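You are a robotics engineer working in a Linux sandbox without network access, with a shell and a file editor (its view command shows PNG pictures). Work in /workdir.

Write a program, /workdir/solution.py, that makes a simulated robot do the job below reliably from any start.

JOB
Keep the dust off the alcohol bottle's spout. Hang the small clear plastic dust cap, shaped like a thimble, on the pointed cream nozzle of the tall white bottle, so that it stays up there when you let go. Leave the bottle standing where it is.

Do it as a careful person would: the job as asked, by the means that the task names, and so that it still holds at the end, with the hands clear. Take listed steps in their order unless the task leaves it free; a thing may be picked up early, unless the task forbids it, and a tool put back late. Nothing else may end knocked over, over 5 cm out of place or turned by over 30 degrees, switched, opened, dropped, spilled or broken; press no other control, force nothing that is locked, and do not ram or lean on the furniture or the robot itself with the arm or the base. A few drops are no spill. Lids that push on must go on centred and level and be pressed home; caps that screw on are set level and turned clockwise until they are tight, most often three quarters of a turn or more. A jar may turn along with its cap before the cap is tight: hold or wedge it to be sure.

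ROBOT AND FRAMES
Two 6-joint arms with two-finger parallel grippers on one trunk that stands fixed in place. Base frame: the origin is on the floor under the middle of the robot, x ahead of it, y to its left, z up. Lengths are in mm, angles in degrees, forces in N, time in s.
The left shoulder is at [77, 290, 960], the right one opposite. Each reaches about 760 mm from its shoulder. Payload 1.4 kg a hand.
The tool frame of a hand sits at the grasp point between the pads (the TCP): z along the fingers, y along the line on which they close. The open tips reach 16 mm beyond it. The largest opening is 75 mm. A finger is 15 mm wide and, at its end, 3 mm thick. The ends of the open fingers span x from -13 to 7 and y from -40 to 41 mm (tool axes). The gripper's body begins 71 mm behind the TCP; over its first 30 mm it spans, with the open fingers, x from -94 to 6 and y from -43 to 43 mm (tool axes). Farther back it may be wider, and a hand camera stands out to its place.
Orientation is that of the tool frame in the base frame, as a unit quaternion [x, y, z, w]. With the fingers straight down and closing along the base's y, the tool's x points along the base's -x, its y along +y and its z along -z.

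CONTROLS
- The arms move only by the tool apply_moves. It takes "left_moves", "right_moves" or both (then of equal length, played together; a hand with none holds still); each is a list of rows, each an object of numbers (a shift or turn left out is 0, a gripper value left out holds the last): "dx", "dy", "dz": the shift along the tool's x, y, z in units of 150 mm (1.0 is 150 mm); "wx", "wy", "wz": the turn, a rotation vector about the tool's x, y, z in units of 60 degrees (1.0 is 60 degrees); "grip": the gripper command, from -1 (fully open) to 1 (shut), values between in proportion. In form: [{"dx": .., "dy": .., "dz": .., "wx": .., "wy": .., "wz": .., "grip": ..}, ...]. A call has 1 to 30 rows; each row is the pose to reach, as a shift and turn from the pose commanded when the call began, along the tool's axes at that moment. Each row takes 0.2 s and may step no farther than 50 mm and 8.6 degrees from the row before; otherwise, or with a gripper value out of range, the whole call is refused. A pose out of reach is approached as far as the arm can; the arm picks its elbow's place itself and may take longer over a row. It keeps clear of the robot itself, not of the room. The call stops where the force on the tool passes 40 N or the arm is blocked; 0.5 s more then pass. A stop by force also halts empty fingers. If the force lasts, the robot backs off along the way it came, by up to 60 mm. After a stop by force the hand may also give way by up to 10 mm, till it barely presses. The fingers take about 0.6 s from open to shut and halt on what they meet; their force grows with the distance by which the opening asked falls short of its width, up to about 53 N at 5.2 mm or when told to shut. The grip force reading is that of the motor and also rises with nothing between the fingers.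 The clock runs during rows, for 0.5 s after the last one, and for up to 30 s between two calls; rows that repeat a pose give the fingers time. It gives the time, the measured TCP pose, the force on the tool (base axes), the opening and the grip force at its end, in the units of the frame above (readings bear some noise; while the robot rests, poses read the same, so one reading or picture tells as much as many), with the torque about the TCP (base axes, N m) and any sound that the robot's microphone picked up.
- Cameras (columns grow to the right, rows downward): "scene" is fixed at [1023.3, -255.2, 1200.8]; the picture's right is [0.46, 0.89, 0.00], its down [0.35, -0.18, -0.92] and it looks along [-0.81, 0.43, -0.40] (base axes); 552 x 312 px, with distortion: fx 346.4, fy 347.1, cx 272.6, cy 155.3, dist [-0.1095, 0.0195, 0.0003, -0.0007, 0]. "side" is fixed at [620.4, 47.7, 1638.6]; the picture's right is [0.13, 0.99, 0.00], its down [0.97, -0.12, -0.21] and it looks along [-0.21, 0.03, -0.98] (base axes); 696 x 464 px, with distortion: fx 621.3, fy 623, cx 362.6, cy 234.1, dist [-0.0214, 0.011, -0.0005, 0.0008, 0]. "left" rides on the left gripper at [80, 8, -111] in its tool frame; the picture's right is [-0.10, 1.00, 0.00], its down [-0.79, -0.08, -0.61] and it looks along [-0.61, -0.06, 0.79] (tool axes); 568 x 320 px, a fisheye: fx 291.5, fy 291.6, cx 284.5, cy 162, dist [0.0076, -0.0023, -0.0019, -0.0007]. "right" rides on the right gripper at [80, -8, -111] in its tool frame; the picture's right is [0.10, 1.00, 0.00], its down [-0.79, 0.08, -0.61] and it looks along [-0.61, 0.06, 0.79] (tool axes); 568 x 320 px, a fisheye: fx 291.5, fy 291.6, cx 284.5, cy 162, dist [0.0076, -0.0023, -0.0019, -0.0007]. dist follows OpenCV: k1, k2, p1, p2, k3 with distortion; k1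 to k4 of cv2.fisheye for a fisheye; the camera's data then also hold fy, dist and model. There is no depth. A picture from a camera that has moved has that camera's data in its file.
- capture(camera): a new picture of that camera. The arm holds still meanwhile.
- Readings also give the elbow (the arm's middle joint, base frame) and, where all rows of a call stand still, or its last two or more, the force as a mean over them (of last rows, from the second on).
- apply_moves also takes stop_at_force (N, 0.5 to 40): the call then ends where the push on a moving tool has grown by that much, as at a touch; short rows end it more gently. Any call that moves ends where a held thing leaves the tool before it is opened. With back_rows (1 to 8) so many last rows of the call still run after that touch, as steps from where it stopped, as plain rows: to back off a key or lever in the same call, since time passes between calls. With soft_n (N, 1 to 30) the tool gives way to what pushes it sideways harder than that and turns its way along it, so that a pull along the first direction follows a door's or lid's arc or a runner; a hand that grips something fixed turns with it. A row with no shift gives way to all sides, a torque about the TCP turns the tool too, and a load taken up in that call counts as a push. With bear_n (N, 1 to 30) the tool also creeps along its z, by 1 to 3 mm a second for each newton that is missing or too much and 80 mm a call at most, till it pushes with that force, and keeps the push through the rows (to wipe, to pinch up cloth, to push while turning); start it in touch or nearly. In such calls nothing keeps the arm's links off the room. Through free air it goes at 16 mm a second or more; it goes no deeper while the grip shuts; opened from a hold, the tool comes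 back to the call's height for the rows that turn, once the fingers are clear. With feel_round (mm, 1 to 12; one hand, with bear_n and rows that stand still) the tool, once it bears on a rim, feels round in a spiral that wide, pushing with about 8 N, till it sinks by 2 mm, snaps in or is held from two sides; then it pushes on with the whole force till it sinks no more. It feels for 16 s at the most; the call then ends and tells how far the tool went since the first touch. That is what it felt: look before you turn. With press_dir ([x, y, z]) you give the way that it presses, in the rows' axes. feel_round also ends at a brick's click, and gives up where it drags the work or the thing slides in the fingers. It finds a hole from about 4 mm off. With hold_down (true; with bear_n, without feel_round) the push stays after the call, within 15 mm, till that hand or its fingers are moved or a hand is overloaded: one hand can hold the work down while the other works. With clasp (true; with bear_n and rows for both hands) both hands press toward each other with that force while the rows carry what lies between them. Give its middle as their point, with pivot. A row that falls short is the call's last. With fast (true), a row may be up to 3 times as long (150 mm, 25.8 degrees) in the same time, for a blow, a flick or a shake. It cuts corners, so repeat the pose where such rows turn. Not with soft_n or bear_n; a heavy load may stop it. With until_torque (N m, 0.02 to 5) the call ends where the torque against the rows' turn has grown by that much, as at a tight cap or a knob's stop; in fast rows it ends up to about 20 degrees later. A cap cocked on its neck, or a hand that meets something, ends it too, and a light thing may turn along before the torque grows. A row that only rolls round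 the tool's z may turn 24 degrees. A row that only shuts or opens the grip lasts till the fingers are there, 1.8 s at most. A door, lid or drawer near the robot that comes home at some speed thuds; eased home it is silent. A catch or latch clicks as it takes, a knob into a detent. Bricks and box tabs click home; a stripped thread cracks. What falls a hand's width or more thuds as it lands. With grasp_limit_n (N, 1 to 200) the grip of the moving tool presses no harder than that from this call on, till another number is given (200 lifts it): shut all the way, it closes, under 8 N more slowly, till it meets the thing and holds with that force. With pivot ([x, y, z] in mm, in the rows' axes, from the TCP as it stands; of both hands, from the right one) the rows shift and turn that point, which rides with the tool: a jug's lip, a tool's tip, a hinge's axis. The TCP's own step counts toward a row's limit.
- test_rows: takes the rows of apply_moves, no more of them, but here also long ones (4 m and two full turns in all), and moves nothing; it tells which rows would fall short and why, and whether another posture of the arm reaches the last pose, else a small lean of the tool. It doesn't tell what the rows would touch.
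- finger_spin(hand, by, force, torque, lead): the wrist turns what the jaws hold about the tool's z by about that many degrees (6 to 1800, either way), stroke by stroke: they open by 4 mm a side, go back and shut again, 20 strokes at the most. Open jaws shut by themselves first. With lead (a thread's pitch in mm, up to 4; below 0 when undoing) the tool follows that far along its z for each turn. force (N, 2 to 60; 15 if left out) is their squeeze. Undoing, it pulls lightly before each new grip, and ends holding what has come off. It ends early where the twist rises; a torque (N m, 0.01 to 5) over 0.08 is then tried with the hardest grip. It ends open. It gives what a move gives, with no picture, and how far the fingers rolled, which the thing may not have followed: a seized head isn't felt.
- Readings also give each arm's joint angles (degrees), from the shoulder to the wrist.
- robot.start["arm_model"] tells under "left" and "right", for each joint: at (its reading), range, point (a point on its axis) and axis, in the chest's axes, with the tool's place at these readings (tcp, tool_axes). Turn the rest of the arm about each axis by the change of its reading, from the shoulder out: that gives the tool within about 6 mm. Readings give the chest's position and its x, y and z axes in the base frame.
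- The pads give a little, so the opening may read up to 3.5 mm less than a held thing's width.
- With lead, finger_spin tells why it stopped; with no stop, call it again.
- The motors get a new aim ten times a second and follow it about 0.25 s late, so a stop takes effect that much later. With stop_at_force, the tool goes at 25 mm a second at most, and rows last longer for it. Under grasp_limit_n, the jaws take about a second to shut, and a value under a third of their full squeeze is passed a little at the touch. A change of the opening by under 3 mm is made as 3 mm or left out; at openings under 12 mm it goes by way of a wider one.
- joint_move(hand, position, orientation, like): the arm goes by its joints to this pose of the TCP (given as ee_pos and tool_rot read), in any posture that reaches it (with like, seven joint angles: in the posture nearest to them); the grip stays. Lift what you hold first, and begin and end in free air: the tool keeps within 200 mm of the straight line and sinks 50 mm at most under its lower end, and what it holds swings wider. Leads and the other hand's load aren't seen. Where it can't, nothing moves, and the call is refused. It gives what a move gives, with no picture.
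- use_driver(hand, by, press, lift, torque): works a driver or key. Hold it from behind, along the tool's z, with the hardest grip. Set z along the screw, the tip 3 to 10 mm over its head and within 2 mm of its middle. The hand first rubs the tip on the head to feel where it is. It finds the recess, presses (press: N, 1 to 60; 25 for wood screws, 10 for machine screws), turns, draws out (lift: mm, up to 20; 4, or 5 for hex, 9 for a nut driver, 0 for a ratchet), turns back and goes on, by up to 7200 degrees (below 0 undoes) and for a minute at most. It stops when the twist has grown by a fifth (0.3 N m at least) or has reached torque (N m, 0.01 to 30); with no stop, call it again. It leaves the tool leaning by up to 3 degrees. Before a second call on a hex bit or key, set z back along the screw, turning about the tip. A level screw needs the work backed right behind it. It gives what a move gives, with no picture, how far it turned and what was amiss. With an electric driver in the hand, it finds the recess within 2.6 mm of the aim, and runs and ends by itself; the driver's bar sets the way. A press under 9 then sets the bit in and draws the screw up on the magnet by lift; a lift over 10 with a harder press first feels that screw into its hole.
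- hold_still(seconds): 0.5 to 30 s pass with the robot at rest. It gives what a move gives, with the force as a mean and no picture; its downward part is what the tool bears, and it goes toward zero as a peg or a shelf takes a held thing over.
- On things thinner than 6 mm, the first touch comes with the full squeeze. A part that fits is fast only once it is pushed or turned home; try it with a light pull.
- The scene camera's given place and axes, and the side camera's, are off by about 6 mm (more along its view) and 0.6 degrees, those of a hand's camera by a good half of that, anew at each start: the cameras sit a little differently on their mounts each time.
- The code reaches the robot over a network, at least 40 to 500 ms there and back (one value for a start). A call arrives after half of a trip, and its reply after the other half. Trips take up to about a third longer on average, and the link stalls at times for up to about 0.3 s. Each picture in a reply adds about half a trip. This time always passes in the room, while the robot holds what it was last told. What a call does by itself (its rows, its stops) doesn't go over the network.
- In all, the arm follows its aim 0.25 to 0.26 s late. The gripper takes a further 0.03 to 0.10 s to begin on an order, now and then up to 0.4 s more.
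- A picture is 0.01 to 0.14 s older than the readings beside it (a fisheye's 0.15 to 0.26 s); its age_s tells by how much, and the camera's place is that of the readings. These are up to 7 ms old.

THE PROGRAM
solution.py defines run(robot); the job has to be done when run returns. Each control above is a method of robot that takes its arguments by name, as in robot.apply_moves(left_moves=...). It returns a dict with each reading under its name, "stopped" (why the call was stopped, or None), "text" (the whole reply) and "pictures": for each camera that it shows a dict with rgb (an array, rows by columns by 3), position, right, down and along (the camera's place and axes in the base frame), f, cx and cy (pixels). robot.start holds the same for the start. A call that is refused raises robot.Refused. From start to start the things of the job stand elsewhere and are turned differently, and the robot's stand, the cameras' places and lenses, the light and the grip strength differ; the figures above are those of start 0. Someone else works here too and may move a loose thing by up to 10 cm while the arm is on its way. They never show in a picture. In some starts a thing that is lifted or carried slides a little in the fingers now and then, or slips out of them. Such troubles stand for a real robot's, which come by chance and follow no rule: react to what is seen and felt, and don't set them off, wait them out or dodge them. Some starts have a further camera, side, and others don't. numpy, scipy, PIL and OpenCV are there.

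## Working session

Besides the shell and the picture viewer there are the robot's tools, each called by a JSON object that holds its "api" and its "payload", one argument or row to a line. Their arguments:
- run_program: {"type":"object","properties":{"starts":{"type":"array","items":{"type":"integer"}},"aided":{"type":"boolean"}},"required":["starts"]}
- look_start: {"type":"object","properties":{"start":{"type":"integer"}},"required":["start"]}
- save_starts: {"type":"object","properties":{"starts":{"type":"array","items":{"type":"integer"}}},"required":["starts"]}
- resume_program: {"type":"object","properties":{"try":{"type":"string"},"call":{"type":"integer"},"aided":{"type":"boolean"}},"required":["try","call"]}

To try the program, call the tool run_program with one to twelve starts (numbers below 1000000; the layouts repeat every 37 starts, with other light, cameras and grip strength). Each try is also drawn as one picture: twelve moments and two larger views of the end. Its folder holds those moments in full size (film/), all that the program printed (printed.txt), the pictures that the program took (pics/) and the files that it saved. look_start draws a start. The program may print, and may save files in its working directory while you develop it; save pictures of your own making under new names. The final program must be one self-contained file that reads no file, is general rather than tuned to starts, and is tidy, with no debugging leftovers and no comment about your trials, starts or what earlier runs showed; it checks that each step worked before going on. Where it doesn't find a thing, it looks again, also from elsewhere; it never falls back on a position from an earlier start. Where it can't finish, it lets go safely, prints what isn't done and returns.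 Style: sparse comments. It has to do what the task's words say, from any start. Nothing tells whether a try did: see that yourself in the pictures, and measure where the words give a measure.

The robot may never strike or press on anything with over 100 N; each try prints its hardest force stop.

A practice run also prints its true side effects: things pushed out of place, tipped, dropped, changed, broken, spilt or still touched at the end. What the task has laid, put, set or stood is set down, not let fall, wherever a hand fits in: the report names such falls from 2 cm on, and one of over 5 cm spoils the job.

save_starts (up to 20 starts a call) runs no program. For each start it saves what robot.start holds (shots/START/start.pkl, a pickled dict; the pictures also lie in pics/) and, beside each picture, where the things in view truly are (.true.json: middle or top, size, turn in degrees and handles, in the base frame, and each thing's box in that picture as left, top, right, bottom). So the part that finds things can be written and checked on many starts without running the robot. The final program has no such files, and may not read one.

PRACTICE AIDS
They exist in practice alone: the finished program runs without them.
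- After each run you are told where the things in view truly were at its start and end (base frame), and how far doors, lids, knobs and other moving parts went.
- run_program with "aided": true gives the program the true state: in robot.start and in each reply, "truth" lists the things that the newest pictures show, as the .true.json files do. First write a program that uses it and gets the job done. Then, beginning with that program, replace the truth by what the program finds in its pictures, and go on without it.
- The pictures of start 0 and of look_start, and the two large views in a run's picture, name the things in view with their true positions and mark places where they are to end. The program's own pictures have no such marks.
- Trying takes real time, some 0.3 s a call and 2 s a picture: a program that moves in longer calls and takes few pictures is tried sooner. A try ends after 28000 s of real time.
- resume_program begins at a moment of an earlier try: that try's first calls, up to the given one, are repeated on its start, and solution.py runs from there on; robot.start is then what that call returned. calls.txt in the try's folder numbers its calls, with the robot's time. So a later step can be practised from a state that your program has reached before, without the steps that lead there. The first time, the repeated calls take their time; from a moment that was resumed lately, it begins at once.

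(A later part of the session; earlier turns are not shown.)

{"api": "run_program", "payload": {
  "starts": [100,101,102,103,104,105,106,107,108,109,110,111],
  "aided": true
}}

```text
start 100: the program ran to its end; ended at 1051 s after 498 calls; force stops 0; side effects: none; picture: runs/012_start100/film.png
truly, at the start (base frame, mm): clear dust cap middle [537.0, -70.0, 761.0], turned -90.0 degrees; alcohol bottle cap middle [521.0, 115.0, 868.0], turned -39.0 degrees; stencil case middle [462.0, 200.0, 754.0], turned -90.0 degrees; alcohol bottle middle [521.0, 115.0, 806.0], turned -39.0 degrees; grey screwdriver middle [479.0, 293.0, 761.0], turned 125.0 degrees; flux syringe cap middle [479.0, 260.0, 762.0], turned 118.0 degrees; plastic pry pick middle [495.0, 200.0, 753.0], turned -90.0 degrees; earpiece speaker middle [504.0, 248.0, 754.0], turned -89.0 degrees; flux syringe middle [512.0, 278.0, 762.0], turned 118.0 degrees; toothbrush middle [475.0, 367.0, 758.0], turned 129.0 degrees; phone battery middle [567.0, 220.0, 760.0], turned -91.0 degrees; opened phone middle [579.0, 218.0, 757.0], turned -91.0 degrees; flex cable middle [583.0, 289.0, 755.0], turned -90.0 degrees; steel spatula middle [558.0, 357.0, 755.0], turned 128.0 degrees; charging board middle [577.0, 314.0, 754.0], turned -90.0 degrees; crumpled tissue middle [550.0, 390.0, 760.0]
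truly, at the end (base frame, mm): clear dust cap middle [521.0, 114.0, 879.0], turned -159.0 degrees; alcohol bottle cap middle [521.0, 115.0, 868.0], turned -40.0 degrees; toothbrush middle [475.0, 367.0, 758.0], turned 129.0 degrees; grey screwdriver middle [479.0, 293.0, 761.0], turned 125.0 degrees; solder offcut middle [484.0, 404.0, 753.0], turned -90.0 degrees; flux syringe cap middle [479.0, 260.0, 762.0], turned 118.0 degrees; used wick piece middle [501.0, 336.0, 753.0], turned -90.0 degrees; soldering iron middle [421.0, 555.0, 764.0], turned 180.0 degrees; flux syringe middle [512.0, 278.0, 762.0], turned 118.0 degrees; ring light thumbscrew middle [489.0, 657.0, 971.0], turned to -0.0 degrees (shut 0.0, open 360.0); stencil case middle [462.0, 200.0, 754.0], turned -90.0 degrees; phone main board middle [495.0, 512.0, 773.0], turned -64.0 degrees; earpiece speaker middle [504.0, 248.0, 754.0], turned -89.0 degrees; zoom knob middle [472.0, 677.0, 997.0], turned to 0.0 degrees (shut 0.0, open 270.0); crumpled tissue middle [550.0, 390.0, 760.0]; board holder middle [510.0, 523.0, 769.0], turned -64.0 degrees
truly, parts that move: ring light thumbscrew turns from 0 (shut) to 360 (open) degrees: -0 at the start, -0 to -0 on the way, -0 at the end; zoom knob turns from 0 (shut) to 270 (open) degrees: 0 at the start, 0 to 0 on the way, 0 at the end; plate temperature dial turns from 0 (shut) to 270 (open) degrees: 0 at the start, 0 to 0 on the way, 0 at the end; preheating plate switch turns from 0 (shut) to 44 (open) degrees: -0 at the start, -0 to -0 on the way, -0 at the end; tweezers arm turns from 0 (shut) to 3 (open) degrees: -0 at the start, -0 to -0 on the way, -0 at the end; holder jaw slides from -3 (shut) to 8 (open) mm: -0.1 at the start, -0.1 to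 -0.1 on the way, -0.1 at the end
Trying again: the cap did not go onto the nozzle.
Trying again: the cap is not to be seen.
Trying again: the cap is not to be seen.
Trying again: the cap is not to be seen.
Trying again: the cap is not to be seen.
Trying again: the cap is not to be seen.
Trying again: the cap is not to be seen.
Trying again: the cap is not to be seen.
Trying again: the cap is not to be seen.
Trying again: the cap is not to be seen.
Trying again: the cap is not to be seen.
Trying again: the cap is not to be seen.
Trying again: the cap is not to be seen.
Trying again: the cap is not to be seen.
Trying again: the cap is not to be seen.
Trying again: the cap is not to be seen.
Trying again: the cap is not to be seen.
Trying again: the cap is not to be seen.
Trying again: the cap is not to be seen.
Trying again: the cap is not to be seen.
Trying again: the cap is not to be seen.
Trying again: the cap is not to be seen.
Trying again: the cap is not to be seen.
Trying again: the cap is not to be seen.

start 101: the program ran to its end; ended at 1212 s after 505 calls; force stops 0; side effects: none; picture: runs/012_start101/film.png
truly, at the start (base frame, mm): clear dust cap middle [587.0, -20.0, 761.0], turned -90.0 degrees; alcohol bottle cap middle [619.0, 167.0, 868.0], turned 106.0 degrees; stencil case middle [512.0, 250.0, 754.0], turned -90.0 degrees; grey screwdriver middle [529.0, 343.0, 761.0], turned 125.0 degrees; flux syringe cap middle [529.0, 310.0, 762.0], turned 118.0 degrees; plastic pry pick middle [545.0, 250.0, 753.0], turned -90.0 degrees; earpiece speaker middle [554.0, 298.0, 754.0], turned -89.0 degrees; alcohol bottle middle [619.0, 167.0, 806.0], turned 106.0 degrees; flux syringe middle [562.0, 328.0, 762.0], turned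 118.0 degrees; toothbrush middle [525.0, 417.0, 758.0], turned 129.0 degrees; used wick piece middle [551.0, 386.0, 753.0], turned -90.0 degrees; phone battery middle [617.0, 270.0, 760.0], turned -91.0 degrees; opened phone middle [629.0, 268.0, 757.0], turned -91.0 degrees
truly, at the end (base frame, mm): clear dust cap middle [620.0, 167.0, 879.0], turned -153.0 degrees; alcohol bottle cap middle [619.0, 167.0, 868.0], turned 106.0 degrees; grey screwdriver middle [529.0, 343.0, 761.0], turned 125.0 degrees; toothbrush middle [525.0, 417.0, 758.0], turned 129.0 degrees; flux syringe cap middle [529.0, 310.0, 762.0], turned 118.0 degrees; stencil case middle [512.0, 250.0, 754.0], turned -90.0 degrees; used wick piece middle [551.0, 386.0, 753.0], turned -90.0 degrees; flux syringe middle [562.0, 328.0, 762.0], turned 118.0 degrees; earpiece speaker middle [554.0, 298.0, 754.0], turned -89.0 degrees; plastic pry pick middle [545.0, 250.0, 753.0], turned -90.0 degrees; soldering iron middle [471.0, 605.0, 764.0], turned 180.0 degrees; phone main board middle [545.0, 562.0, 773.0], turned -64.0 degrees; crumpled tissue middle [600.0, 440.0, 760.0]; steel spatula middle [608.0, 407.0, 755.0], turned 128.0 degrees; soldering iron cord middle [491.0, 495.0, 687.0]; board holder middle [560.0, 573.0, 769.0], turned -64.0 degrees
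truly, parts that move: plate temperature dial turns from 0 (shut) to 270 (open) degrees: 0 at the start, 0 to 0 on the way, 0 at the end; preheating plate switch turns from 0 (shut) to 44 (open) degrees: -0 at the start, -0 to -0 on the way, -0 at the end; tweezers arm turns from 0 (shut) to 3 (open) degrees: -0 at the start, -0 to -0 on the way, -0 at the end
Trying again: the cap did not go onto the nozzle.
Trying again: the cap is not to be seen.
Trying again: the cap is not to be seen.
Trying again: the cap is not to be seen.
Trying again: the cap is not to be seen.
Trying again: the cap is not to be seen.
Trying again: the cap is not to be seen.
Trying again: the cap is not to be seen.
Trying again: the cap is not to be seen.
Trying again: the cap is not to be seen.
Trying again: the cap is not to be seen.
Trying again: the cap is not to be seen.
Trying again: the cap is not to be seen.
Trying again: the cap is not to be seen.
Trying again: the cap is not to be seen.
Trying again: the cap is not to be seen.
Trying again: the cap is not to be seen.
Trying again: the cap is not to be seen.
Trying again: the cap is not to be seen.
Trying again: the cap is not to be seen.
Trying again: the cap is not to be seen.
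Trying again: the cap is not to be seen.
Trying again: the cap is not to be seen.
Trying again: the cap is not to be seen.

start 102: the program ran to its end; ended at 115 s after 58 calls; force stops 0; side effects: none; picture: runs/012_start102/film.png
truly, at the start (base frame, mm): clear dust cap middle [587.0, -20.0, 761.0], turned -90.0 degrees; alcohol bottle cap middle [615.0, 99.0, 868.0], turned -132.0 degrees; stencil case middle [512.0, 250.0, 754.0], turned -90.0 degrees; plastic pry pick middle [545.0, 250.0, 753.0], turned -90.0 degrees; grey screwdriver middle [528.0, 343.0, 761.0], turned 125.0 degrees; flux syringe cap middle [529.0, 310.0, 762.0], turned 118.0 degrees; alcohol bottle middle [615.0, 99.0, 806.0], turned -132.0 degrees; earpiece speaker middle [554.0, 298.0, 754.0], turned -89.0 degrees; flux syringe middle [562.0, 328.0, 762.0], turned 118.0 degrees; phone battery middle [617.0, 270.0, 760.0], turned -91.0 degrees; used wick piece middle [551.0, 386.0, 753.0], turned -90.0 degrees; toothbrush middle [525.0, 417.0, 758.0], turned 129.0 degrees; opened phone middle [629.0, 268.0, 757.0], turned -91.0 degrees
truly, at the end (base frame, mm): clear dust cap middle [615.0, 99.0, 879.0], turned -147.0 degrees; alcohol bottle cap middle [615.0, 99.0, 868.0], turned -132.0 degrees; grey screwdriver middle [528.0, 343.0, 761.0], turned 125.0 degrees; toothbrush middle [525.0, 417.0, 758.0], turned 129.0 degrees; flux syringe cap middle [529.0, 310.0, 762.0], turned 118.0 degrees; stencil case middle [512.0, 250.0, 754.0], turned -90.0 degrees; used wick piece middle [551.0, 386.0, 753.0], turned -90.0 degrees; flux syringe middle [562.0, 328.0, 762.0], turned 118.0 degrees; earpiece speaker middle [554.0, 298.0, 754.0], turned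 -89.0 degrees; plastic pry pick middle [545.0, 250.0, 753.0], turned -90.0 degrees; soldering iron middle [471.0, 605.0, 764.0], turned 180.0 degrees; phone main board middle [545.0, 562.0, 773.0], turned -64.0 degrees; crumpled tissue middle [600.0, 440.0, 760.0]; steel spatula middle [608.0, 407.0, 755.0], turned 128.0 degrees; soldering iron cord middle [491.0, 495.0, 687.0]; board holder middle [560.0, 573.0, 769.0], turned -64.0 degrees
truly, parts that move: ring light thumbscrew turns from 0 (shut) to 360 (open) degrees: -0 at the start, -0 to -0 on the way, -0 at the end; plate temperature dial turns from 0 (shut) to 270 (open) degrees: 0 at the start, 0 to 0 on the way, 0 at the end; preheating plate switch turns from 0 (shut) to 44 (open) degrees: -0 at the start, -0 to -0 on the way, -0 at the end; tweezers arm turns from 0 (shut) to 3 (open) degrees: -0 at the start, -0 to -0 on the way, -0 at the end
The cap is on the nozzle.

start 103: the program ran to its end; ended at 127 s after 63 calls; force stops 0; side effects: none; picture: runs/012_start103/film.png
truly, at the start (base frame, mm): clear dust cap middle [537.0, -70.0, 761.0], turned -90.0 degrees; alcohol bottle cap middle [568.0, 54.0, 868.0], turned 172.0 degrees; stencil case middle [462.0, 200.0, 754.0], turned -90.0 degrees; plastic pry pick middle [495.0, 200.0, 753.0], turned -90.0 degrees; grey screwdriver middle [479.0, 293.0, 761.0], turned 125.0 degrees; flux syringe cap middle [479.0, 260.0, 762.0], turned 118.0 degrees; alcohol bottle middle [568.0, 54.0, 806.0], turned 172.0 degrees; earpiece speaker middle [504.0, 248.0, 754.0], turned -89.0 degrees; flux syringe middle [512.0, 278.0, 762.0], turned 118.0 degrees; phone battery middle [567.0, 220.0, 760.0], turned -91.0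 degrees; used wick piece middle [501.0, 336.0, 753.0], turned -90.0 degrees; toothbrush middle [475.0, 367.0, 758.0], turned 129.0 degrees; opened phone middle [579.0, 218.0, 757.0], turned -91.0 degrees
truly, at the end (base frame, mm): clear dust cap middle [568.0, 54.0, 879.0], turned -169.0 degrees; alcohol bottle cap middle [568.0, 54.0, 868.0], turned 172.0 degrees; toothbrush middle [475.0, 367.0, 758.0], turned 129.0 degrees; grey screwdriver middle [479.0, 293.0, 761.0], turned 125.0 degrees; flux syringe cap middle [479.0, 260.0, 762.0], turned 118.0 degrees; used wick piece middle [501.0, 336.0, 753.0], turned -90.0 degrees; soldering iron middle [421.0, 555.0, 764.0], turned 180.0 degrees; flux syringe middle [512.0, 278.0, 762.0], turned 118.0 degrees; ring light thumbscrew middle [489.0, 657.0, 971.0], turned to -0.0 degrees (shut 0.0, open 360.0); phone main board middle [495.0, 512.0, 773.0], turned -64.0 degrees; stencil case middle [462.0, 200.0, 754.0], turned -90.0 degrees; earpiece speaker middle [504.0, 248.0, 754.0], turned -89.0 degrees; crumpled tissue middle [550.0, 390.0, 760.0]; board holder middle [510.0, 523.0, 769.0], turned -64.0 degrees; steel spatula middle [558.0, 357.0, 755.0], turned 128.0 degrees; plastic pry pick middle [495.0, 200.0, 753.0], turned -90.0 degrees
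truly, parts that move: ring light thumbscrew turns from 0 (shut) to 360 (open) degrees: -0 at the start, -0 to -0 on the way, -0 at the end; plate temperature dial turns from 0 (shut) to 270 (open) degrees: 0 at the start, 0 to 0 on the way, 0 at the end; preheating plate switch turns from 0 (shut) to 44 (open) degrees: -0 at the start, -0 to -0 on the way, -0 at the end; tweezers arm turns from 0 (shut) to 3 (open) degrees: -0 at the start, -0 to -0 on the way, -0 at the end; zoom knob turns from 0 (shut) to 270 (open) degrees: 0 at the start, 0 to 0 on the way, 0 at the end
The cap is on the nozzle.

start 104: the program ran to its end; ended at 993 s after 450 calls; force stops 0; side effects: none; picture: runs/012_start104/film.png
truly, at the start (base frame, mm): clear dust cap middle [537.0, -70.0, 761.0], turned -90.0 degrees; alcohol bottle cap middle [604.0, 128.0, 868.0], turned 152.0 degrees; stencil case middle [462.0, 200.0, 754.0], turned -90.0 degrees; grey screwdriver middle [479.0, 293.0, 761.0], turned 125.0 degrees; flux syringe cap middle [479.0, 260.0, 762.0], turned 118.0 degrees; plastic pry pick middle [495.0, 200.0, 753.0], turned -90.0 degrees; earpiece speaker middle [504.0, 248.0, 754.0], turned -89.0 degrees; flux syringe middle [512.0, 278.0, 762.0], turned 118.0 degrees; used wick piece middle [501.0, 336.0, 753.0], turned -90.0 degrees; phone battery middle [567.0, 220.0, 760.0], turned -91.0 degrees; toothbrush middle [475.0, 367.0, 758.0], turned 129.0 degrees; alcohol bottle middle [604.0, 128.0, 806.0], turned 152.0 degrees; opened phone middle [579.0, 218.0, 757.0], turned -91.0 degrees; flex cable middle [583.0, 289.0, 755.0], turned -90.0 degrees; charging board middle [577.0, 314.0, 754.0], turned -90.0 degrees; steel spatula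 middle [558.0, 357.0, 755.0], turned 128.0 degrees
truly, at the end (base frame, mm): clear dust cap middle [604.0, 128.0, 879.0], turned -151.0 degrees; alcohol bottle cap middle [604.0, 128.0, 868.0], turned 152.0 degrees; grey screwdriver middle [479.0, 293.0, 761.0], turned 125.0 degrees; toothbrush middle [475.0, 367.0, 758.0], turned 129.0 degrees; solder offcut middle [484.0, 404.0, 753.0], turned -90.0 degrees; flux syringe cap middle [479.0, 260.0, 762.0], turned 118.0 degrees; used wick piece middle [501.0, 336.0, 753.0], turned -90.0 degrees; soldering iron middle [421.0, 555.0, 764.0], turned 180.0 degrees; flux syringe middle [512.0, 278.0, 762.0], turned 118.0 degrees; stencil case middle [462.0, 200.0, 754.0], turned -90.0 degrees; phone main board middle [495.0, 512.0, 773.0], turned -64.0 degrees; earpiece speaker middle [504.0, 248.0, 754.0], turned -89.0 degrees; zoom knob middle [472.0, 677.0, 997.0], turned to 0.0 degrees (shut 0.0, open 270.0); crumpled tissue middle [550.0, 390.0, 760.0]; board holder middle [510.0, 523.0, 769.0], turned -64.0 degrees; steel spatula middle [558.0, 357.0, 755.0], turned 128.0 degrees
truly, parts that move: ring light thumbscrew turns from 0 (shut) to 360 (open) degrees: -0 at the start, -0 to -0 on the way, -0 at the end; zoom knob turns from 0 (shut) to 270 (open) degrees: 0 at the start, 0 to 0 on the way, 0 at the end; plate temperature dial turns from 0 (shut) to 270 (open) degrees: 0 at the start, 0 to 0 on the way, 0 at the end; preheating plate switch turns from 0 (shut) to 44 (open) degrees: -0 at the start, -0 to -0 on the way, -0 at the end; tweezers arm turns from 0 (shut) to 3 (open) degrees: -0 at the start, -0 to -0 on the way, -0 at the end; soldering station switch turns from 0 (shut) to 44 (open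) degrees: -0 at the start, -0 to -0 on the way, -0 at the end; iron temperature dial turns from 0 (shut) to 270 (open) degrees: 180 at the start, 180 to 180 on the way, 180 at the end
Trying again: the cap is not where it was.
Trying again: the cap is not to be seen.
Trying again: the cap is not to be seen.
Trying again: the cap is not to be seen.
Trying again: the cap is not to be seen.
Trying again: the cap is not to be seen.
Trying again: the cap is not to be seen.
Trying again: the cap is not to be seen.
Trying again: the cap is not to be seen.
Trying again: the cap is not to be seen.
Trying again: the cap is not to be seen.
Trying again: the cap is not to be seen.
Trying again: the cap is not to be seen.
Trying again: the cap is not to be seen.
Trying again: the cap is not to be seen.
Trying again: the cap is not to be seen.
Trying again: the cap is not to be seen.
Trying again: the cap is not to be seen.
Trying again: the cap is not to be seen.
Trying again: the cap is not to be seen.

start 105: the program ran to its end; ended at 111 s after 56 calls; force stops 0; side effects: none; picture: runs/012_start105/film.png
truly, at the start (base frame, mm): clear dust cap middle [537.0, -70.0, 761.0], turned -90.0 degrees; alcohol bottle cap middle [583.0, 97.0, 868.0], turned 59.0 degrees; stencil case middle [462.0, 200.0, 754.0], turned -90.0 degrees; grey screwdriver middle [479.0, 293.0, 761.0], turned 125.0 degrees; flux syringe cap middle [479.0, 260.0, 762.0], turned 118.0 degrees; plastic pry pick middle [495.0, 200.0, 753.0], turned -90.0 degrees; earpiece speaker middle [504.0, 248.0, 754.0], turned -89.0 degrees; flux syringe middle [512.0, 278.0, 762.0], turned 118.0 degrees; alcohol bottle middle [583.0, 97.0, 806.0], turned 59.0 degrees; phone battery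 middle [567.0, 220.0, 760.0], turned -91.0 degrees; used wick piece middle [501.0, 336.0, 753.0], turned -90.0 degrees; toothbrush middle [475.0, 367.0, 758.0], turned 129.0 degrees; opened phone middle [579.0, 218.0, 757.0], turned -91.0 degrees; flex cable middle [583.0, 289.0, 755.0], turned -90.0 degrees; charging board middle [577.0, 314.0, 754.0], turned -90.0 degrees; steel spatula middle [558.0, 357.0, 755.0], turned 128.0 degrees
truly, at the end (base frame, mm): clear dust cap middle [583.0, 97.0, 879.0], turned -147.0 degrees; alcohol bottle cap middle [583.0, 97.0, 868.0], turned 59.0 degrees; toothbrush middle [475.0, 367.0, 758.0], turned 129.0 degrees; grey screwdriver middle [479.0, 293.0, 761.0], turned 125.0 degrees; flux syringe cap middle [479.0, 260.0, 762.0], turned 118.0 degrees; used wick piece middle [501.0, 336.0, 753.0], turned -90.0 degrees; soldering iron middle [421.0, 555.0, 764.0], turned 180.0 degrees; flux syringe middle [512.0, 278.0, 762.0], turned 118.0 degrees; phone main board middle [495.0, 512.0, 773.0], turned -64.0 degrees; stencil case middle [462.0, 200.0, 754.0], turned -90.0 degrees; earpiece speaker middle [504.0, 248.0, 754.0], turned -89.0 degrees; crumpled tissue middle [550.0, 390.0, 760.0]; board holder middle [510.0, 523.0, 769.0], turned -64.0 degrees; steel spatula middle [558.0, 357.0, 755.0], turned 128.0 degrees; plastic pry pick middle [495.0, 200.0, 753.0], turned -90.0 degrees; holder jaw middle [522.0, 529.0, 771.0], slid to -0.1 (shut -3.0, open 8.0)
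truly, parts that move: ring light thumbscrew turns from 0 (shut) to 360 (open) degrees: -0 at the start, -0 to -0 on the way, -0 at the end; plate temperature dial turns from 0 (shut) to 270 (open) degrees: 0 at the start, 0 to 0 on the way, 0 at the end; preheating plate switch turns from 0 (shut) to 44 (open) degrees: -0 at the start, -0 to -0 on the way, -0 at the end; tweezers arm turns from 0 (shut) to 3 (open) degrees: -0 at the start, -0 to -0 on the way, -0 at the end; holder jaw slides from -3 (shut) to 8 (open) mm: -0.1 at the start, -0.1 to -0.1 on the way, -0.1 at the end
The cap is on the nozzle.

start 106: the program ran to its end; ended at 1091 s after 507 calls; force stops 0; side effects: none; picture: runs/012_start106/film.png
truly, at the start (base frame, mm): clear dust cap middle [587.0, -20.0, 761.0], turned -90.0 degrees; alcohol bottle cap middle [579.0, 92.0, 868.0], turned 56.0 degrees; alcohol bottle middle [579.0, 92.0, 806.0], turned 56.0 degrees; stencil case middle [512.0, 250.0, 754.0], turned -90.0 degrees; plastic pry pick middle [545.0, 250.0, 753.0], turned -90.0 degrees; grey screwdriver middle [529.0, 343.0, 761.0], turned 125.0 degrees; flux syringe cap middle [529.0, 310.0, 762.0], turned 118.0 degrees
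truly, at the end (base frame, mm): clear dust cap middle [579.0, 92.0, 879.0], turned -164.0 degrees; alcohol bottle cap middle [579.0, 92.0, 868.0], turned 56.0 degrees; grey screwdriver middle [529.0, 343.0, 761.0], turned 125.0 degrees; flux syringe cap middle [529.0, 310.0, 762.0], turned 118.0 degrees; toothbrush middle [525.0, 417.0, 758.0], turned 129.0 degrees; stencil case middle [512.0, 250.0, 754.0], turned -90.0 degrees; used wick piece middle [551.0, 386.0, 753.0], turned -90.0 degrees; flux syringe middle [562.0, 328.0, 762.0], turned 118.0 degrees; earpiece speaker middle [554.0, 298.0, 754.0], turned -89.0 degrees; plastic pry pick middle [545.0, 250.0, 753.0], turned -90.0 degrees; crumpled tissue middle [600.0, 440.0, 760.0]; steel spatula middle [608.0, 407.0, 755.0], turned 128.0 degrees; soldering iron cord middle [491.0, 495.0, 687.0]; phone battery middle [617.0, 270.0, 760.0], turned -91.0 degrees; charging board middle [627.0, 364.0, 754.0], turned -90.0 degrees; flex cable middle [633.0, 339.0, 755.0], turned -90.0 degrees
truly, parts that move: ring light thumbscrew turns from 0 (shut) to 360 (open) degrees: -0 at the start, -0 to -0 on the way, -0 at the end; plate temperature dial turns from 0 (shut) to 270 (open) degrees: 0 at the start, 0 to 0 on the way, 0 at the end; preheating plate switch turns from 0 (shut) to 44 (open) degrees: -0 at the start, -0 to -0 on the way, -0 at the end; tweezers arm turns from 0 (shut) to 3 (open) degrees: -0 at the start, -0 to -0 on the way, -0 at the end; zoom knob turns from 0 (shut) to 270 (open) degrees: 0 at the start, 0 to 0 on the way, 0 at the end
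Trying again: the cap did not go onto the nozzle.
Trying again: the cap is not to be seen.
Trying again: the cap is not to be seen.
Trying again: the cap is not to be seen.
Trying again: the cap is not to be seen.
Trying again: the cap is not to be seen.
Trying again: the cap is not to be seen.
Trying again: the cap is not to be seen.
Trying again: the cap is not to be seen.
Trying again: the cap is not to be seen.
Trying again: the cap is not to be seen.
Trying again: the cap is not to be seen.
Trying again: the cap is not to be seen.
Trying again: the cap is not to be seen.
Trying again: the cap is not to be seen.
Trying again: the cap is not to be seen.
Trying again: the cap is not to be seen.
Trying again: the cap is not to be seen.
Trying again: the cap is not to be seen.
Trying again: the cap is not to be seen.
Trying again: the cap is not to be seen.
Trying again: the cap is not to be seen.
Trying again: the cap is not to be seen.
Trying again: the cap is not to be seen.

start 107: the program ran to its end; ended at 926 s after 405 calls; force stops 0; side effects: none; picture: runs/012_start107/film.png
truly, at the start (base frame, mm): clear dust cap middle [587.0, -70.0, 761.0], turned -90.0 degrees; alcohol bottle cap middle [650.0, 124.0, 868.0], turned -64.0 degrees; stencil case middle [512.0, 200.0, 754.0], turned -90.0 degrees; grey screwdriver middle [529.0, 293.0, 761.0], turned 125.0 degrees; flux syringe cap middle [529.0, 260.0, 762.0], turned 118.0 degrees; plastic pry pick middle [545.0, 200.0, 753.0], turned -90.0 degrees; earpiece speaker middle [554.0, 248.0, 754.0], turned -89.0 degrees; flux syringe middle [562.0, 278.0, 762.0], turned 118.0 degrees; alcohol bottle middle [650.0, 124.0, 806.0], turned -64.0 degrees; used wick piece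 middle [551.0, 336.0, 753.0], turned -90.0 degrees; toothbrush middle [525.0, 367.0, 758.0], turned 129.0 degrees; phone battery middle [617.0, 220.0, 760.0], turned -91.0 degrees; opened phone middle [629.0, 218.0, 757.0], turned -91.0 degrees; flex cable middle [633.0, 289.0, 755.0], turned -90.0 degrees; steel spatula middle [608.0, 357.0, 755.0], turned 128.0 degrees; charging board middle [627.0, 314.0, 754.0], turned -90.0 degrees
truly, at the end (base frame, mm): clear dust cap middle [650.0, 124.0, 879.0], turned -129.0 degrees; alcohol bottle cap middle [650.0, 124.0, 868.0], turned -64.0 degrees; grey screwdriver middle [529.0, 293.0, 761.0], turned 125.0 degrees; toothbrush middle [525.0, 367.0, 758.0], turned 129.0 degrees; soldering iron middle [471.0, 555.0, 764.0], turned 180.0 degrees; solder offcut middle [534.0, 404.0, 753.0], turned -90.0 degrees; flux syringe cap middle [529.0, 260.0, 762.0], turned 118.0 degrees; used wick piece middle [551.0, 336.0, 753.0], turned -90.0 degrees; stencil case middle [512.0, 200.0, 754.0], turned -90.0 degrees; ring light thumbscrew middle [539.0, 657.0, 971.0], turned to -0.0 degrees (shut 0.0, open 360.0); flux syringe middle [562.0, 278.0, 762.0], turned 118.0 degrees; zoom knob middle [522.0, 677.0, 997.0], turned to 0.0 degrees (shut 0.0, open 270.0); phone main board middle [545.0, 512.0, 773.0], turned -64.0 degrees; earpiece speaker middle [554.0, 248.0, 754.0], turned -89.0 degrees; board holder middle [560.0, 523.0, 769.0], turned -64.0 degrees; soldering iron cord middle [491.0, 445.0, 687.0]
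truly, parts that move: ring light thumbscrew turns from 0 (shut) to 360 (open) degrees: -0 at the start, -0 to -0 on the way, -0 at the end; zoom knob turns from 0 (shut) to 270 (open) degrees: 0 at the start, 0 to 0 on the way, 0 at the end; plate temperature dial turns from 0 (shut) to 270 (open) degrees: 0 at the start, 0 to 0 on the way, 0 at the end; preheating plate switch turns from 0 (shut) to 44 (open) degrees: -0 at the start, -0 to -0 on the way, -0 at the end; tweezers arm turns from 0 (shut) to 3 (open) degrees: -0 at the start, -0 to -0 on the way, -0 at the end
Trying again: the cap did not go onto the nozzle.
Trying again: the cap is not to be seen.
Trying again: the cap is out of reach.
Trying again: the cap is out of reach.
Trying again: the cap is out of reach.
Trying again: the cap is out of reach.
Trying again: the cap is out of reach.
Trying again: the cap is out of reach.
Trying again: the cap is out of reach.
Trying again: the cap is not to be seen.
Trying again: the cap is not to be seen.
Trying again: the cap is not to be seen.
Trying again: the cap is not to be seen.
Trying again: the cap is not to be seen.
Trying again: the cap is not to be seen.

start 108: the program ran to its end; ended at 1055 s after 493 calls; force stops 0; side effects: none; picture: runs/012_start108/film.png
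truly, at the start (base frame, mm): clear dust cap middle [537.0, -20.0, 761.0], turned -90.0 degrees; alcohol bottle cap middle [565.0, 168.0, 868.0], turned -44.0 degrees; stencil case middle [462.0, 250.0, 754.0], turned -90.0 degrees; plastic pry pick middle [495.0, 250.0, 753.0], turned -90.0 degrees; flux syringe cap middle [479.0, 310.0, 762.0], turned 118.0 degrees; grey screwdriver middle [479.0, 343.0, 761.0], turned 125.0 degrees; alcohol bottle middle [565.0, 168.0, 806.0], turned -44.0 degrees; earpiece speaker middle [504.0, 298.0, 754.0], turned -89.0 degrees; flux syringe middle [512.0, 328.0, 762.0], turned 118.0 degrees; phone battery middle [567.0, 270.0, 760.0], turned -91.0 degrees; opened phone middle [579.0, 268.0, 757.0], turned -91.0 degrees; used wick piece middle [501.0, 386.0, 753.0], turned -90.0 degrees; toothbrush middle [475.0, 417.0, 758.0], turned 129.0 degrees; flex cable middle [583.0, 339.0, 755.0], turned -90.0 degrees; charging board middle [577.0, 364.0, 754.0], turned -90.0 degrees; steel spatula middle [558.0, 407.0, 755.0], turned 128.0 degrees
truly, at the end (base frame, mm): clear dust cap middle [565.0, 168.0, 879.0], turned -145.0 degrees; alcohol bottle cap middle [565.0, 168.0, 868.0], turned -44.0 degrees; grey screwdriver middle [479.0, 343.0, 761.0], turned 125.0 degrees; flux syringe cap middle [479.0, 310.0, 762.0], turned 118.0 degrees; toothbrush middle [475.0, 417.0, 758.0], turned 129.0 degrees; stencil case middle [462.0, 250.0, 754.0], turned -90.0 degrees; used wick piece middle [501.0, 386.0, 753.0], turned -90.0 degrees; flux syringe middle [512.0, 328.0, 762.0], turned 118.0 degrees; earpiece speaker middle [504.0, 298.0, 754.0], turned -89.0 degrees; plastic pry pick middle [495.0, 250.0, 753.0], turned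 -90.0 degrees; soldering iron middle [421.0, 605.0, 764.0], turned 180.0 degrees; steel spatula middle [558.0, 407.0, 755.0], turned 128.0 degrees; crumpled tissue middle [550.0, 440.0, 760.0]; phone main board middle [495.0, 562.0, 773.0], turned -64.0 degrees; charging board middle [577.0, 364.0, 754.0], turned -90.0 degrees; phone battery middle [567.0, 270.0, 760.0], turned -91.0 degrees
truly, parts that move: plate temperature dial turns from 0 (shut) to 270 (open) degrees: 0 at the start, 0 to 0 on the way, 0 at the end; preheating plate switch turns from 0 (shut) to 44 (open) degrees: -0 at the start, -0 to -0 on the way, -0 at the end; tweezers arm turns from 0 (shut) to 3 (open) degrees: -0 at the start, -0 to -0 on the way, -0 at the end; soldering station switch turns from 0 (shut) to 44 (open) degrees: -0 at the start, -0 to -0 on the way, -0 at the end; iron temperature dial turns from 0 (shut) to 270 (open) degrees: 180 at the start, 180 to 180 on the way, 180 at the end
Trying again: the cap is not to be seen.
Trying again: the cap is not to be seen.
Trying again: the cap is not to be seen.
Trying again: the cap is not to be seen.
Trying again: the cap is not to be seen.
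Trying again: the cap is not to be seen.
Trying again: the cap is not to be seen.
Trying again: the cap is not to be seen.
Trying again: the cap is not to be seen.
Trying again: the cap is not to be seen.
Trying again: the cap is not to be seen.
Trying again: the cap is not to be seen.
Trying again: the cap is not to be seen.
Trying again: the cap is not to be seen.
Trying again: the cap is not to be seen.
Trying again: the cap is not to be seen.
Trying again: the cap is not to be seen.
Trying again: the cap is not to be seen.
Trying again: the cap is not to be seen.
Trying again: the cap is not to be seen.
Trying again: the cap is not to be seen.
Trying again: the cap is not to be seen.
Trying again: the cap is not to be seen.
Trying again: the cap is not to be seen.

start 109: the program ran to its end; ended at 496 s after 197 calls; force stops 0; side effects: none; picture: runs/012_start109/film.png
truly, at the start (base frame, mm): clear dust cap middle [587.0, -70.0, 761.0], turned -90.0 degrees; alcohol bottle cap middle [551.0, 107.0, 868.0], turned -20.0 degrees; stencil case middle [512.0, 200.0, 754.0], turned -90.0 degrees; alcohol bottle middle [551.0, 107.0, 806.0], turned -20.0 degrees; grey screwdriver middle [529.0, 293.0, 761.0], turned 125.0 degrees; flux syringe cap middle [529.0, 260.0, 762.0], turned 118.0 degrees; plastic pry pick middle [545.0, 200.0, 753.0], turned -90.0 degrees; earpiece speaker middle [554.0, 248.0, 754.0], turned -89.0 degrees; flux syringe middle [562.0, 278.0, 762.0], turned 118.0 degrees; toothbrush middle [525.0, 367.0, 758.0], turned 129.0 degrees; used wick piece middle [551.0, 336.0, 753.0], turned -90.0 degrees; phone battery middle [617.0, 220.0, 760.0], turned -91.0 degrees; opened phone middle [629.0, 218.0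, 757.0], turned -91.0 degrees; steel spatula middle [608.0, 357.0, 755.0], turned 128.0 degrees; flex cable middle [633.0, 289.0, 755.0], turned -90.0 degrees; charging board middle [627.0, 314.0, 754.0], turned -90.0 degrees
truly, at the end (base frame, mm): clear dust cap middle [551.0, 107.0, 879.0], turned 180.0 degrees; alcohol bottle cap middle [551.0, 107.0, 868.0], turned -20.0 degrees; grey screwdriver middle [529.0, 293.0, 761.0], turned 125.0 degrees; toothbrush middle [525.0, 367.0, 758.0], turned 129.0 degrees; solder offcut middle [534.0, 404.0, 753.0], turned -90.0 degrees; soldering iron middle [471.0, 555.0, 764.0], turned 180.0 degrees; flux syringe cap middle [529.0, 260.0, 762.0], turned 118.0 degrees; used wick piece middle [551.0, 336.0, 753.0], turned -90.0 degrees; stencil case middle [512.0, 200.0, 754.0], turned -90.0 degrees; flux syringe middle [562.0, 278.0, 762.0], turned 118.0 degrees; zoom knob middle [522.0, 677.0, 997.0], turned to 0.0 degrees (shut 0.0, open 270.0); phone main board middle [545.0, 512.0, 773.0], turned -64.0 degrees; earpiece speaker middle [554.0, 248.0, 754.0], turned -89.0 degrees; board holder middle [560.0, 523.0, 769.0], turned -64.0 degrees; soldering iron cord middle [491.0, 445.0, 687.0]; plastic pry pick middle [545.0, 200.0, 753.0], turned -90.0 degrees
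truly, parts that move: ring light thumbscrew turns from 0 (shut) to 360 (open) degrees: -0 at the start, -0 to -0 on the way, -0 at the end; zoom knob turns from 0 (shut) to 270 (open) degrees: 0 at the start, 0 to 0 on the way, 0 at the end; plate temperature dial turns from 0 (shut) to 270 (open) degrees: 0 at the start, 0 to 0 on the way, 0 at the end; preheating plate switch turns from 0 (shut) to 44 (open) degrees: -0 at the start, -0 to -0 on the way, -0 at the end; tweezers arm turns from 0 (shut) to 3 (open) degrees: -0 at the start, -0 to -0 on the way, -0 at the end
Trying again: the cap is not to be seen.
Trying again: the cap is out of reach.
Trying again: the cap is out of reach.
Trying again: the cap is out of reach.
Trying again: the cap is out of reach.
Trying again: the cap is out of reach.
Trying again: the cap is out of reach.
Trying again: the cap is out of reach.
Trying again: the cap is out of reach.
Trying again: the cap is out of reach.
Trying again: the cap is out of reach.
Trying again: the cap is out of reach.

start 110: the program ran to its end; ended at 246 s after 123 calls; force stops 0; side effects: none; picture: runs/012_start110/film.png
truly, at the start (base frame, mm): clear dust cap middle [637.0, -70.0, 761.0], turned -90.0 degrees; alcohol bottle cap middle [673.0, 52.0, 868.0], turned 168.0 degrees; stencil case middle [562.0, 200.0, 754.0], turned -90.0 degrees; grey screwdriver middle [579.0, 293.0, 761.0], turned 125.0 degrees; plastic pry pick middle [595.0, 200.0, 753.0], turned -90.0 degrees
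truly, at the end (base frame, mm): clear dust cap middle [674.0, 52.0, 879.0], turned 31.0 degrees; alcohol bottle cap middle [673.0, 52.0, 868.0], turned 168.0 degrees; grey screwdriver middle [579.0, 293.0, 761.0], turned 125.0 degrees; toothbrush middle [575.0, 367.0, 758.0], turned 129.0 degrees; soldering iron middle [521.0, 555.0, 764.0], turned 180.0 degrees; flux syringe cap middle [579.0, 260.0, 762.0], turned 118.0 degrees; stencil case middle [562.0, 200.0, 754.0], turned -90.0 degrees; zoom knob middle [572.0, 677.0, 997.0], turned to 0.0 degrees (shut 0.0, open 270.0); flux syringe middle [612.0, 278.0, 762.0], turned 118.0 degrees; phone main board middle [595.0, 512.0, 773.0], turned -64.0 degrees; earpiece speaker middle [604.0, 248.0, 754.0], turned -89.0 degrees; soldering iron cord middle [541.0, 445.0, 687.0]; board holder middle [610.0, 523.0, 769.0], turned -64.0 degrees; plastic pry pick middle [595.0, 200.0, 753.0], turned -90.0 degrees; crumpled tissue middle [650.0, 390.0, 760.0]; solder wick spool middle [561.0, 605.0, 764.0], turned -90.0 degrees
truly, parts that move: ring light thumbscrew turns from 0 (shut) to 360 (open) degrees: -0 at the start, -0 to -0 on the way, -0 at the end; zoom knob turns from 0 (shut) to 270 (open) degrees: 0 at the start, 0 to 0 on the way, 0 at the end; plate temperature dial turns from 0 (shut) to 270 (open) degrees: 0 at the start, 0 to 0 on the way, 0 at the end; preheating plate switch turns from 0 (shut) to 44 (open) degrees: -0 at the start, -0 to -0 on the way, -0 at the end; tweezers arm turns from 0 (shut) to 3 (open) degrees: -0 at the start, -0 to -0 on the way, -0 at the end
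Trying again: the cap did not go onto the nozzle.
Trying again: lost sight of the nozzle.
Trying again: the nozzle is not where it was.
The cap is on the nozzle.

start 111: the program ran to its end; ended at 1140 s after 494 calls; force stops 0; side effects: none; picture: runs/012_start111/film.png
truly, at the start (base frame, mm): clear dust cap middle [587.0, -20.0, 761.0], turned -90.0 degrees; alcohol bottle cap middle [538.0, 156.0, 868.0], turned -86.0 degrees; alcohol bottle middle [538.0, 156.0, 806.0], turned -86.0 degrees; stencil case middle [512.0, 250.0, 754.0], turned -90.0 degrees; grey screwdriver middle [529.0, 343.0, 761.0], turned 125.0 degrees; flux syringe cap middle [529.0, 310.0, 762.0], turned 118.0 degrees; plastic pry pick middle [545.0, 250.0, 753.0], turned -90.0 degrees; earpiece speaker middle [554.0, 298.0, 754.0], turned -89.0 degrees; flux syringe middle [562.0, 328.0, 762.0], turned 118.0 degrees; toothbrush middle [525.0, 417.0, 758.0], turned 129.0 degrees; used wick piece middle [551.0, 386.0, 753.0], turned -90.0 degrees; phone battery middle [617.0, 270.0, 760.0], turned -91.0 degrees; opened phone middle [629.0, 268.0, 757.0], turned -91.0 degrees
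truly, at the end (base frame, mm): clear dust cap middle [539.0, 156.0, 879.0], turned -155.0 degrees; alcohol bottle cap middle [538.0, 156.0, 868.0], turned -86.0 degrees; grey screwdriver middle [529.0, 343.0, 761.0], turned 125.0 degrees; toothbrush middle [525.0, 417.0, 758.0], turned 129.0 degrees; flux syringe cap middle [529.0, 310.0, 762.0], turned 118.0 degrees; stencil case middle [512.0, 250.0, 754.0], turned -90.0 degrees; used wick piece middle [551.0, 386.0, 753.0], turned -90.0 degrees; flux syringe middle [562.0, 328.0, 762.0], turned 118.0 degrees; earpiece speaker middle [554.0, 298.0, 754.0], turned -89.0 degrees; plastic pry pick middle [545.0, 250.0, 753.0], turned -90.0 degrees; soldering iron middle [471.0, 605.0, 764.0], turned 180.0 degrees; alcohol bottle middle [538.0, 156.0, 806.0], turned -86.0 degrees; phone main board middle [545.0, 562.0, 773.0], turned -64.0 degrees; crumpled tissue middle [600.0, 440.0, 760.0]; steel spatula middle [608.0, 407.0, 755.0], turned 128.0 degrees; soldering iron cord middle [491.0, 495.0, 687.0]
truly, parts that move: plate temperature dial turns from 0 (shut) to 270 (open) degrees: 0 at the start, 0 to 0 on the way, 0 at the end; preheating plate switch turns from 0 (shut) to 44 (open) degrees: -0 at the start, -0 to -0 on the way, -0 at the end; tweezers arm turns from 0 (shut) to 3 (open) degrees: -0 at the start, -0 to -0 on the way, -0 at the end
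Trying again: the cap is not to be seen.
Trying again: the cap is not where it was.
Trying again: the cap is not to be seen.
Trying again: the cap is not to be seen.
Trying again: the cap is not to be seen.
Trying again: the cap is not to be seen.
Trying again: the cap is not to be seen.
Trying again: the cap is not to be seen.
Trying again: the cap is not to be seen.
Trying again: the cap is not to be seen.
Trying again: the cap is not to be seen.
Trying again: the cap is not to be seen.
Trying again: the cap is not to be seen.
Trying again: the cap is not to be seen.
Trying again: the cap is not to be seen.
Trying again: the cap is not to be seen.
Trying again: the cap is not to be seen.
Trying again: the cap is not to be seen.
Trying again: the cap is not to be seen.
Trying again: the cap is not to be seen.
Trying again: the cap is not to be seen.
Trying again: the cap is not to be seen.
```

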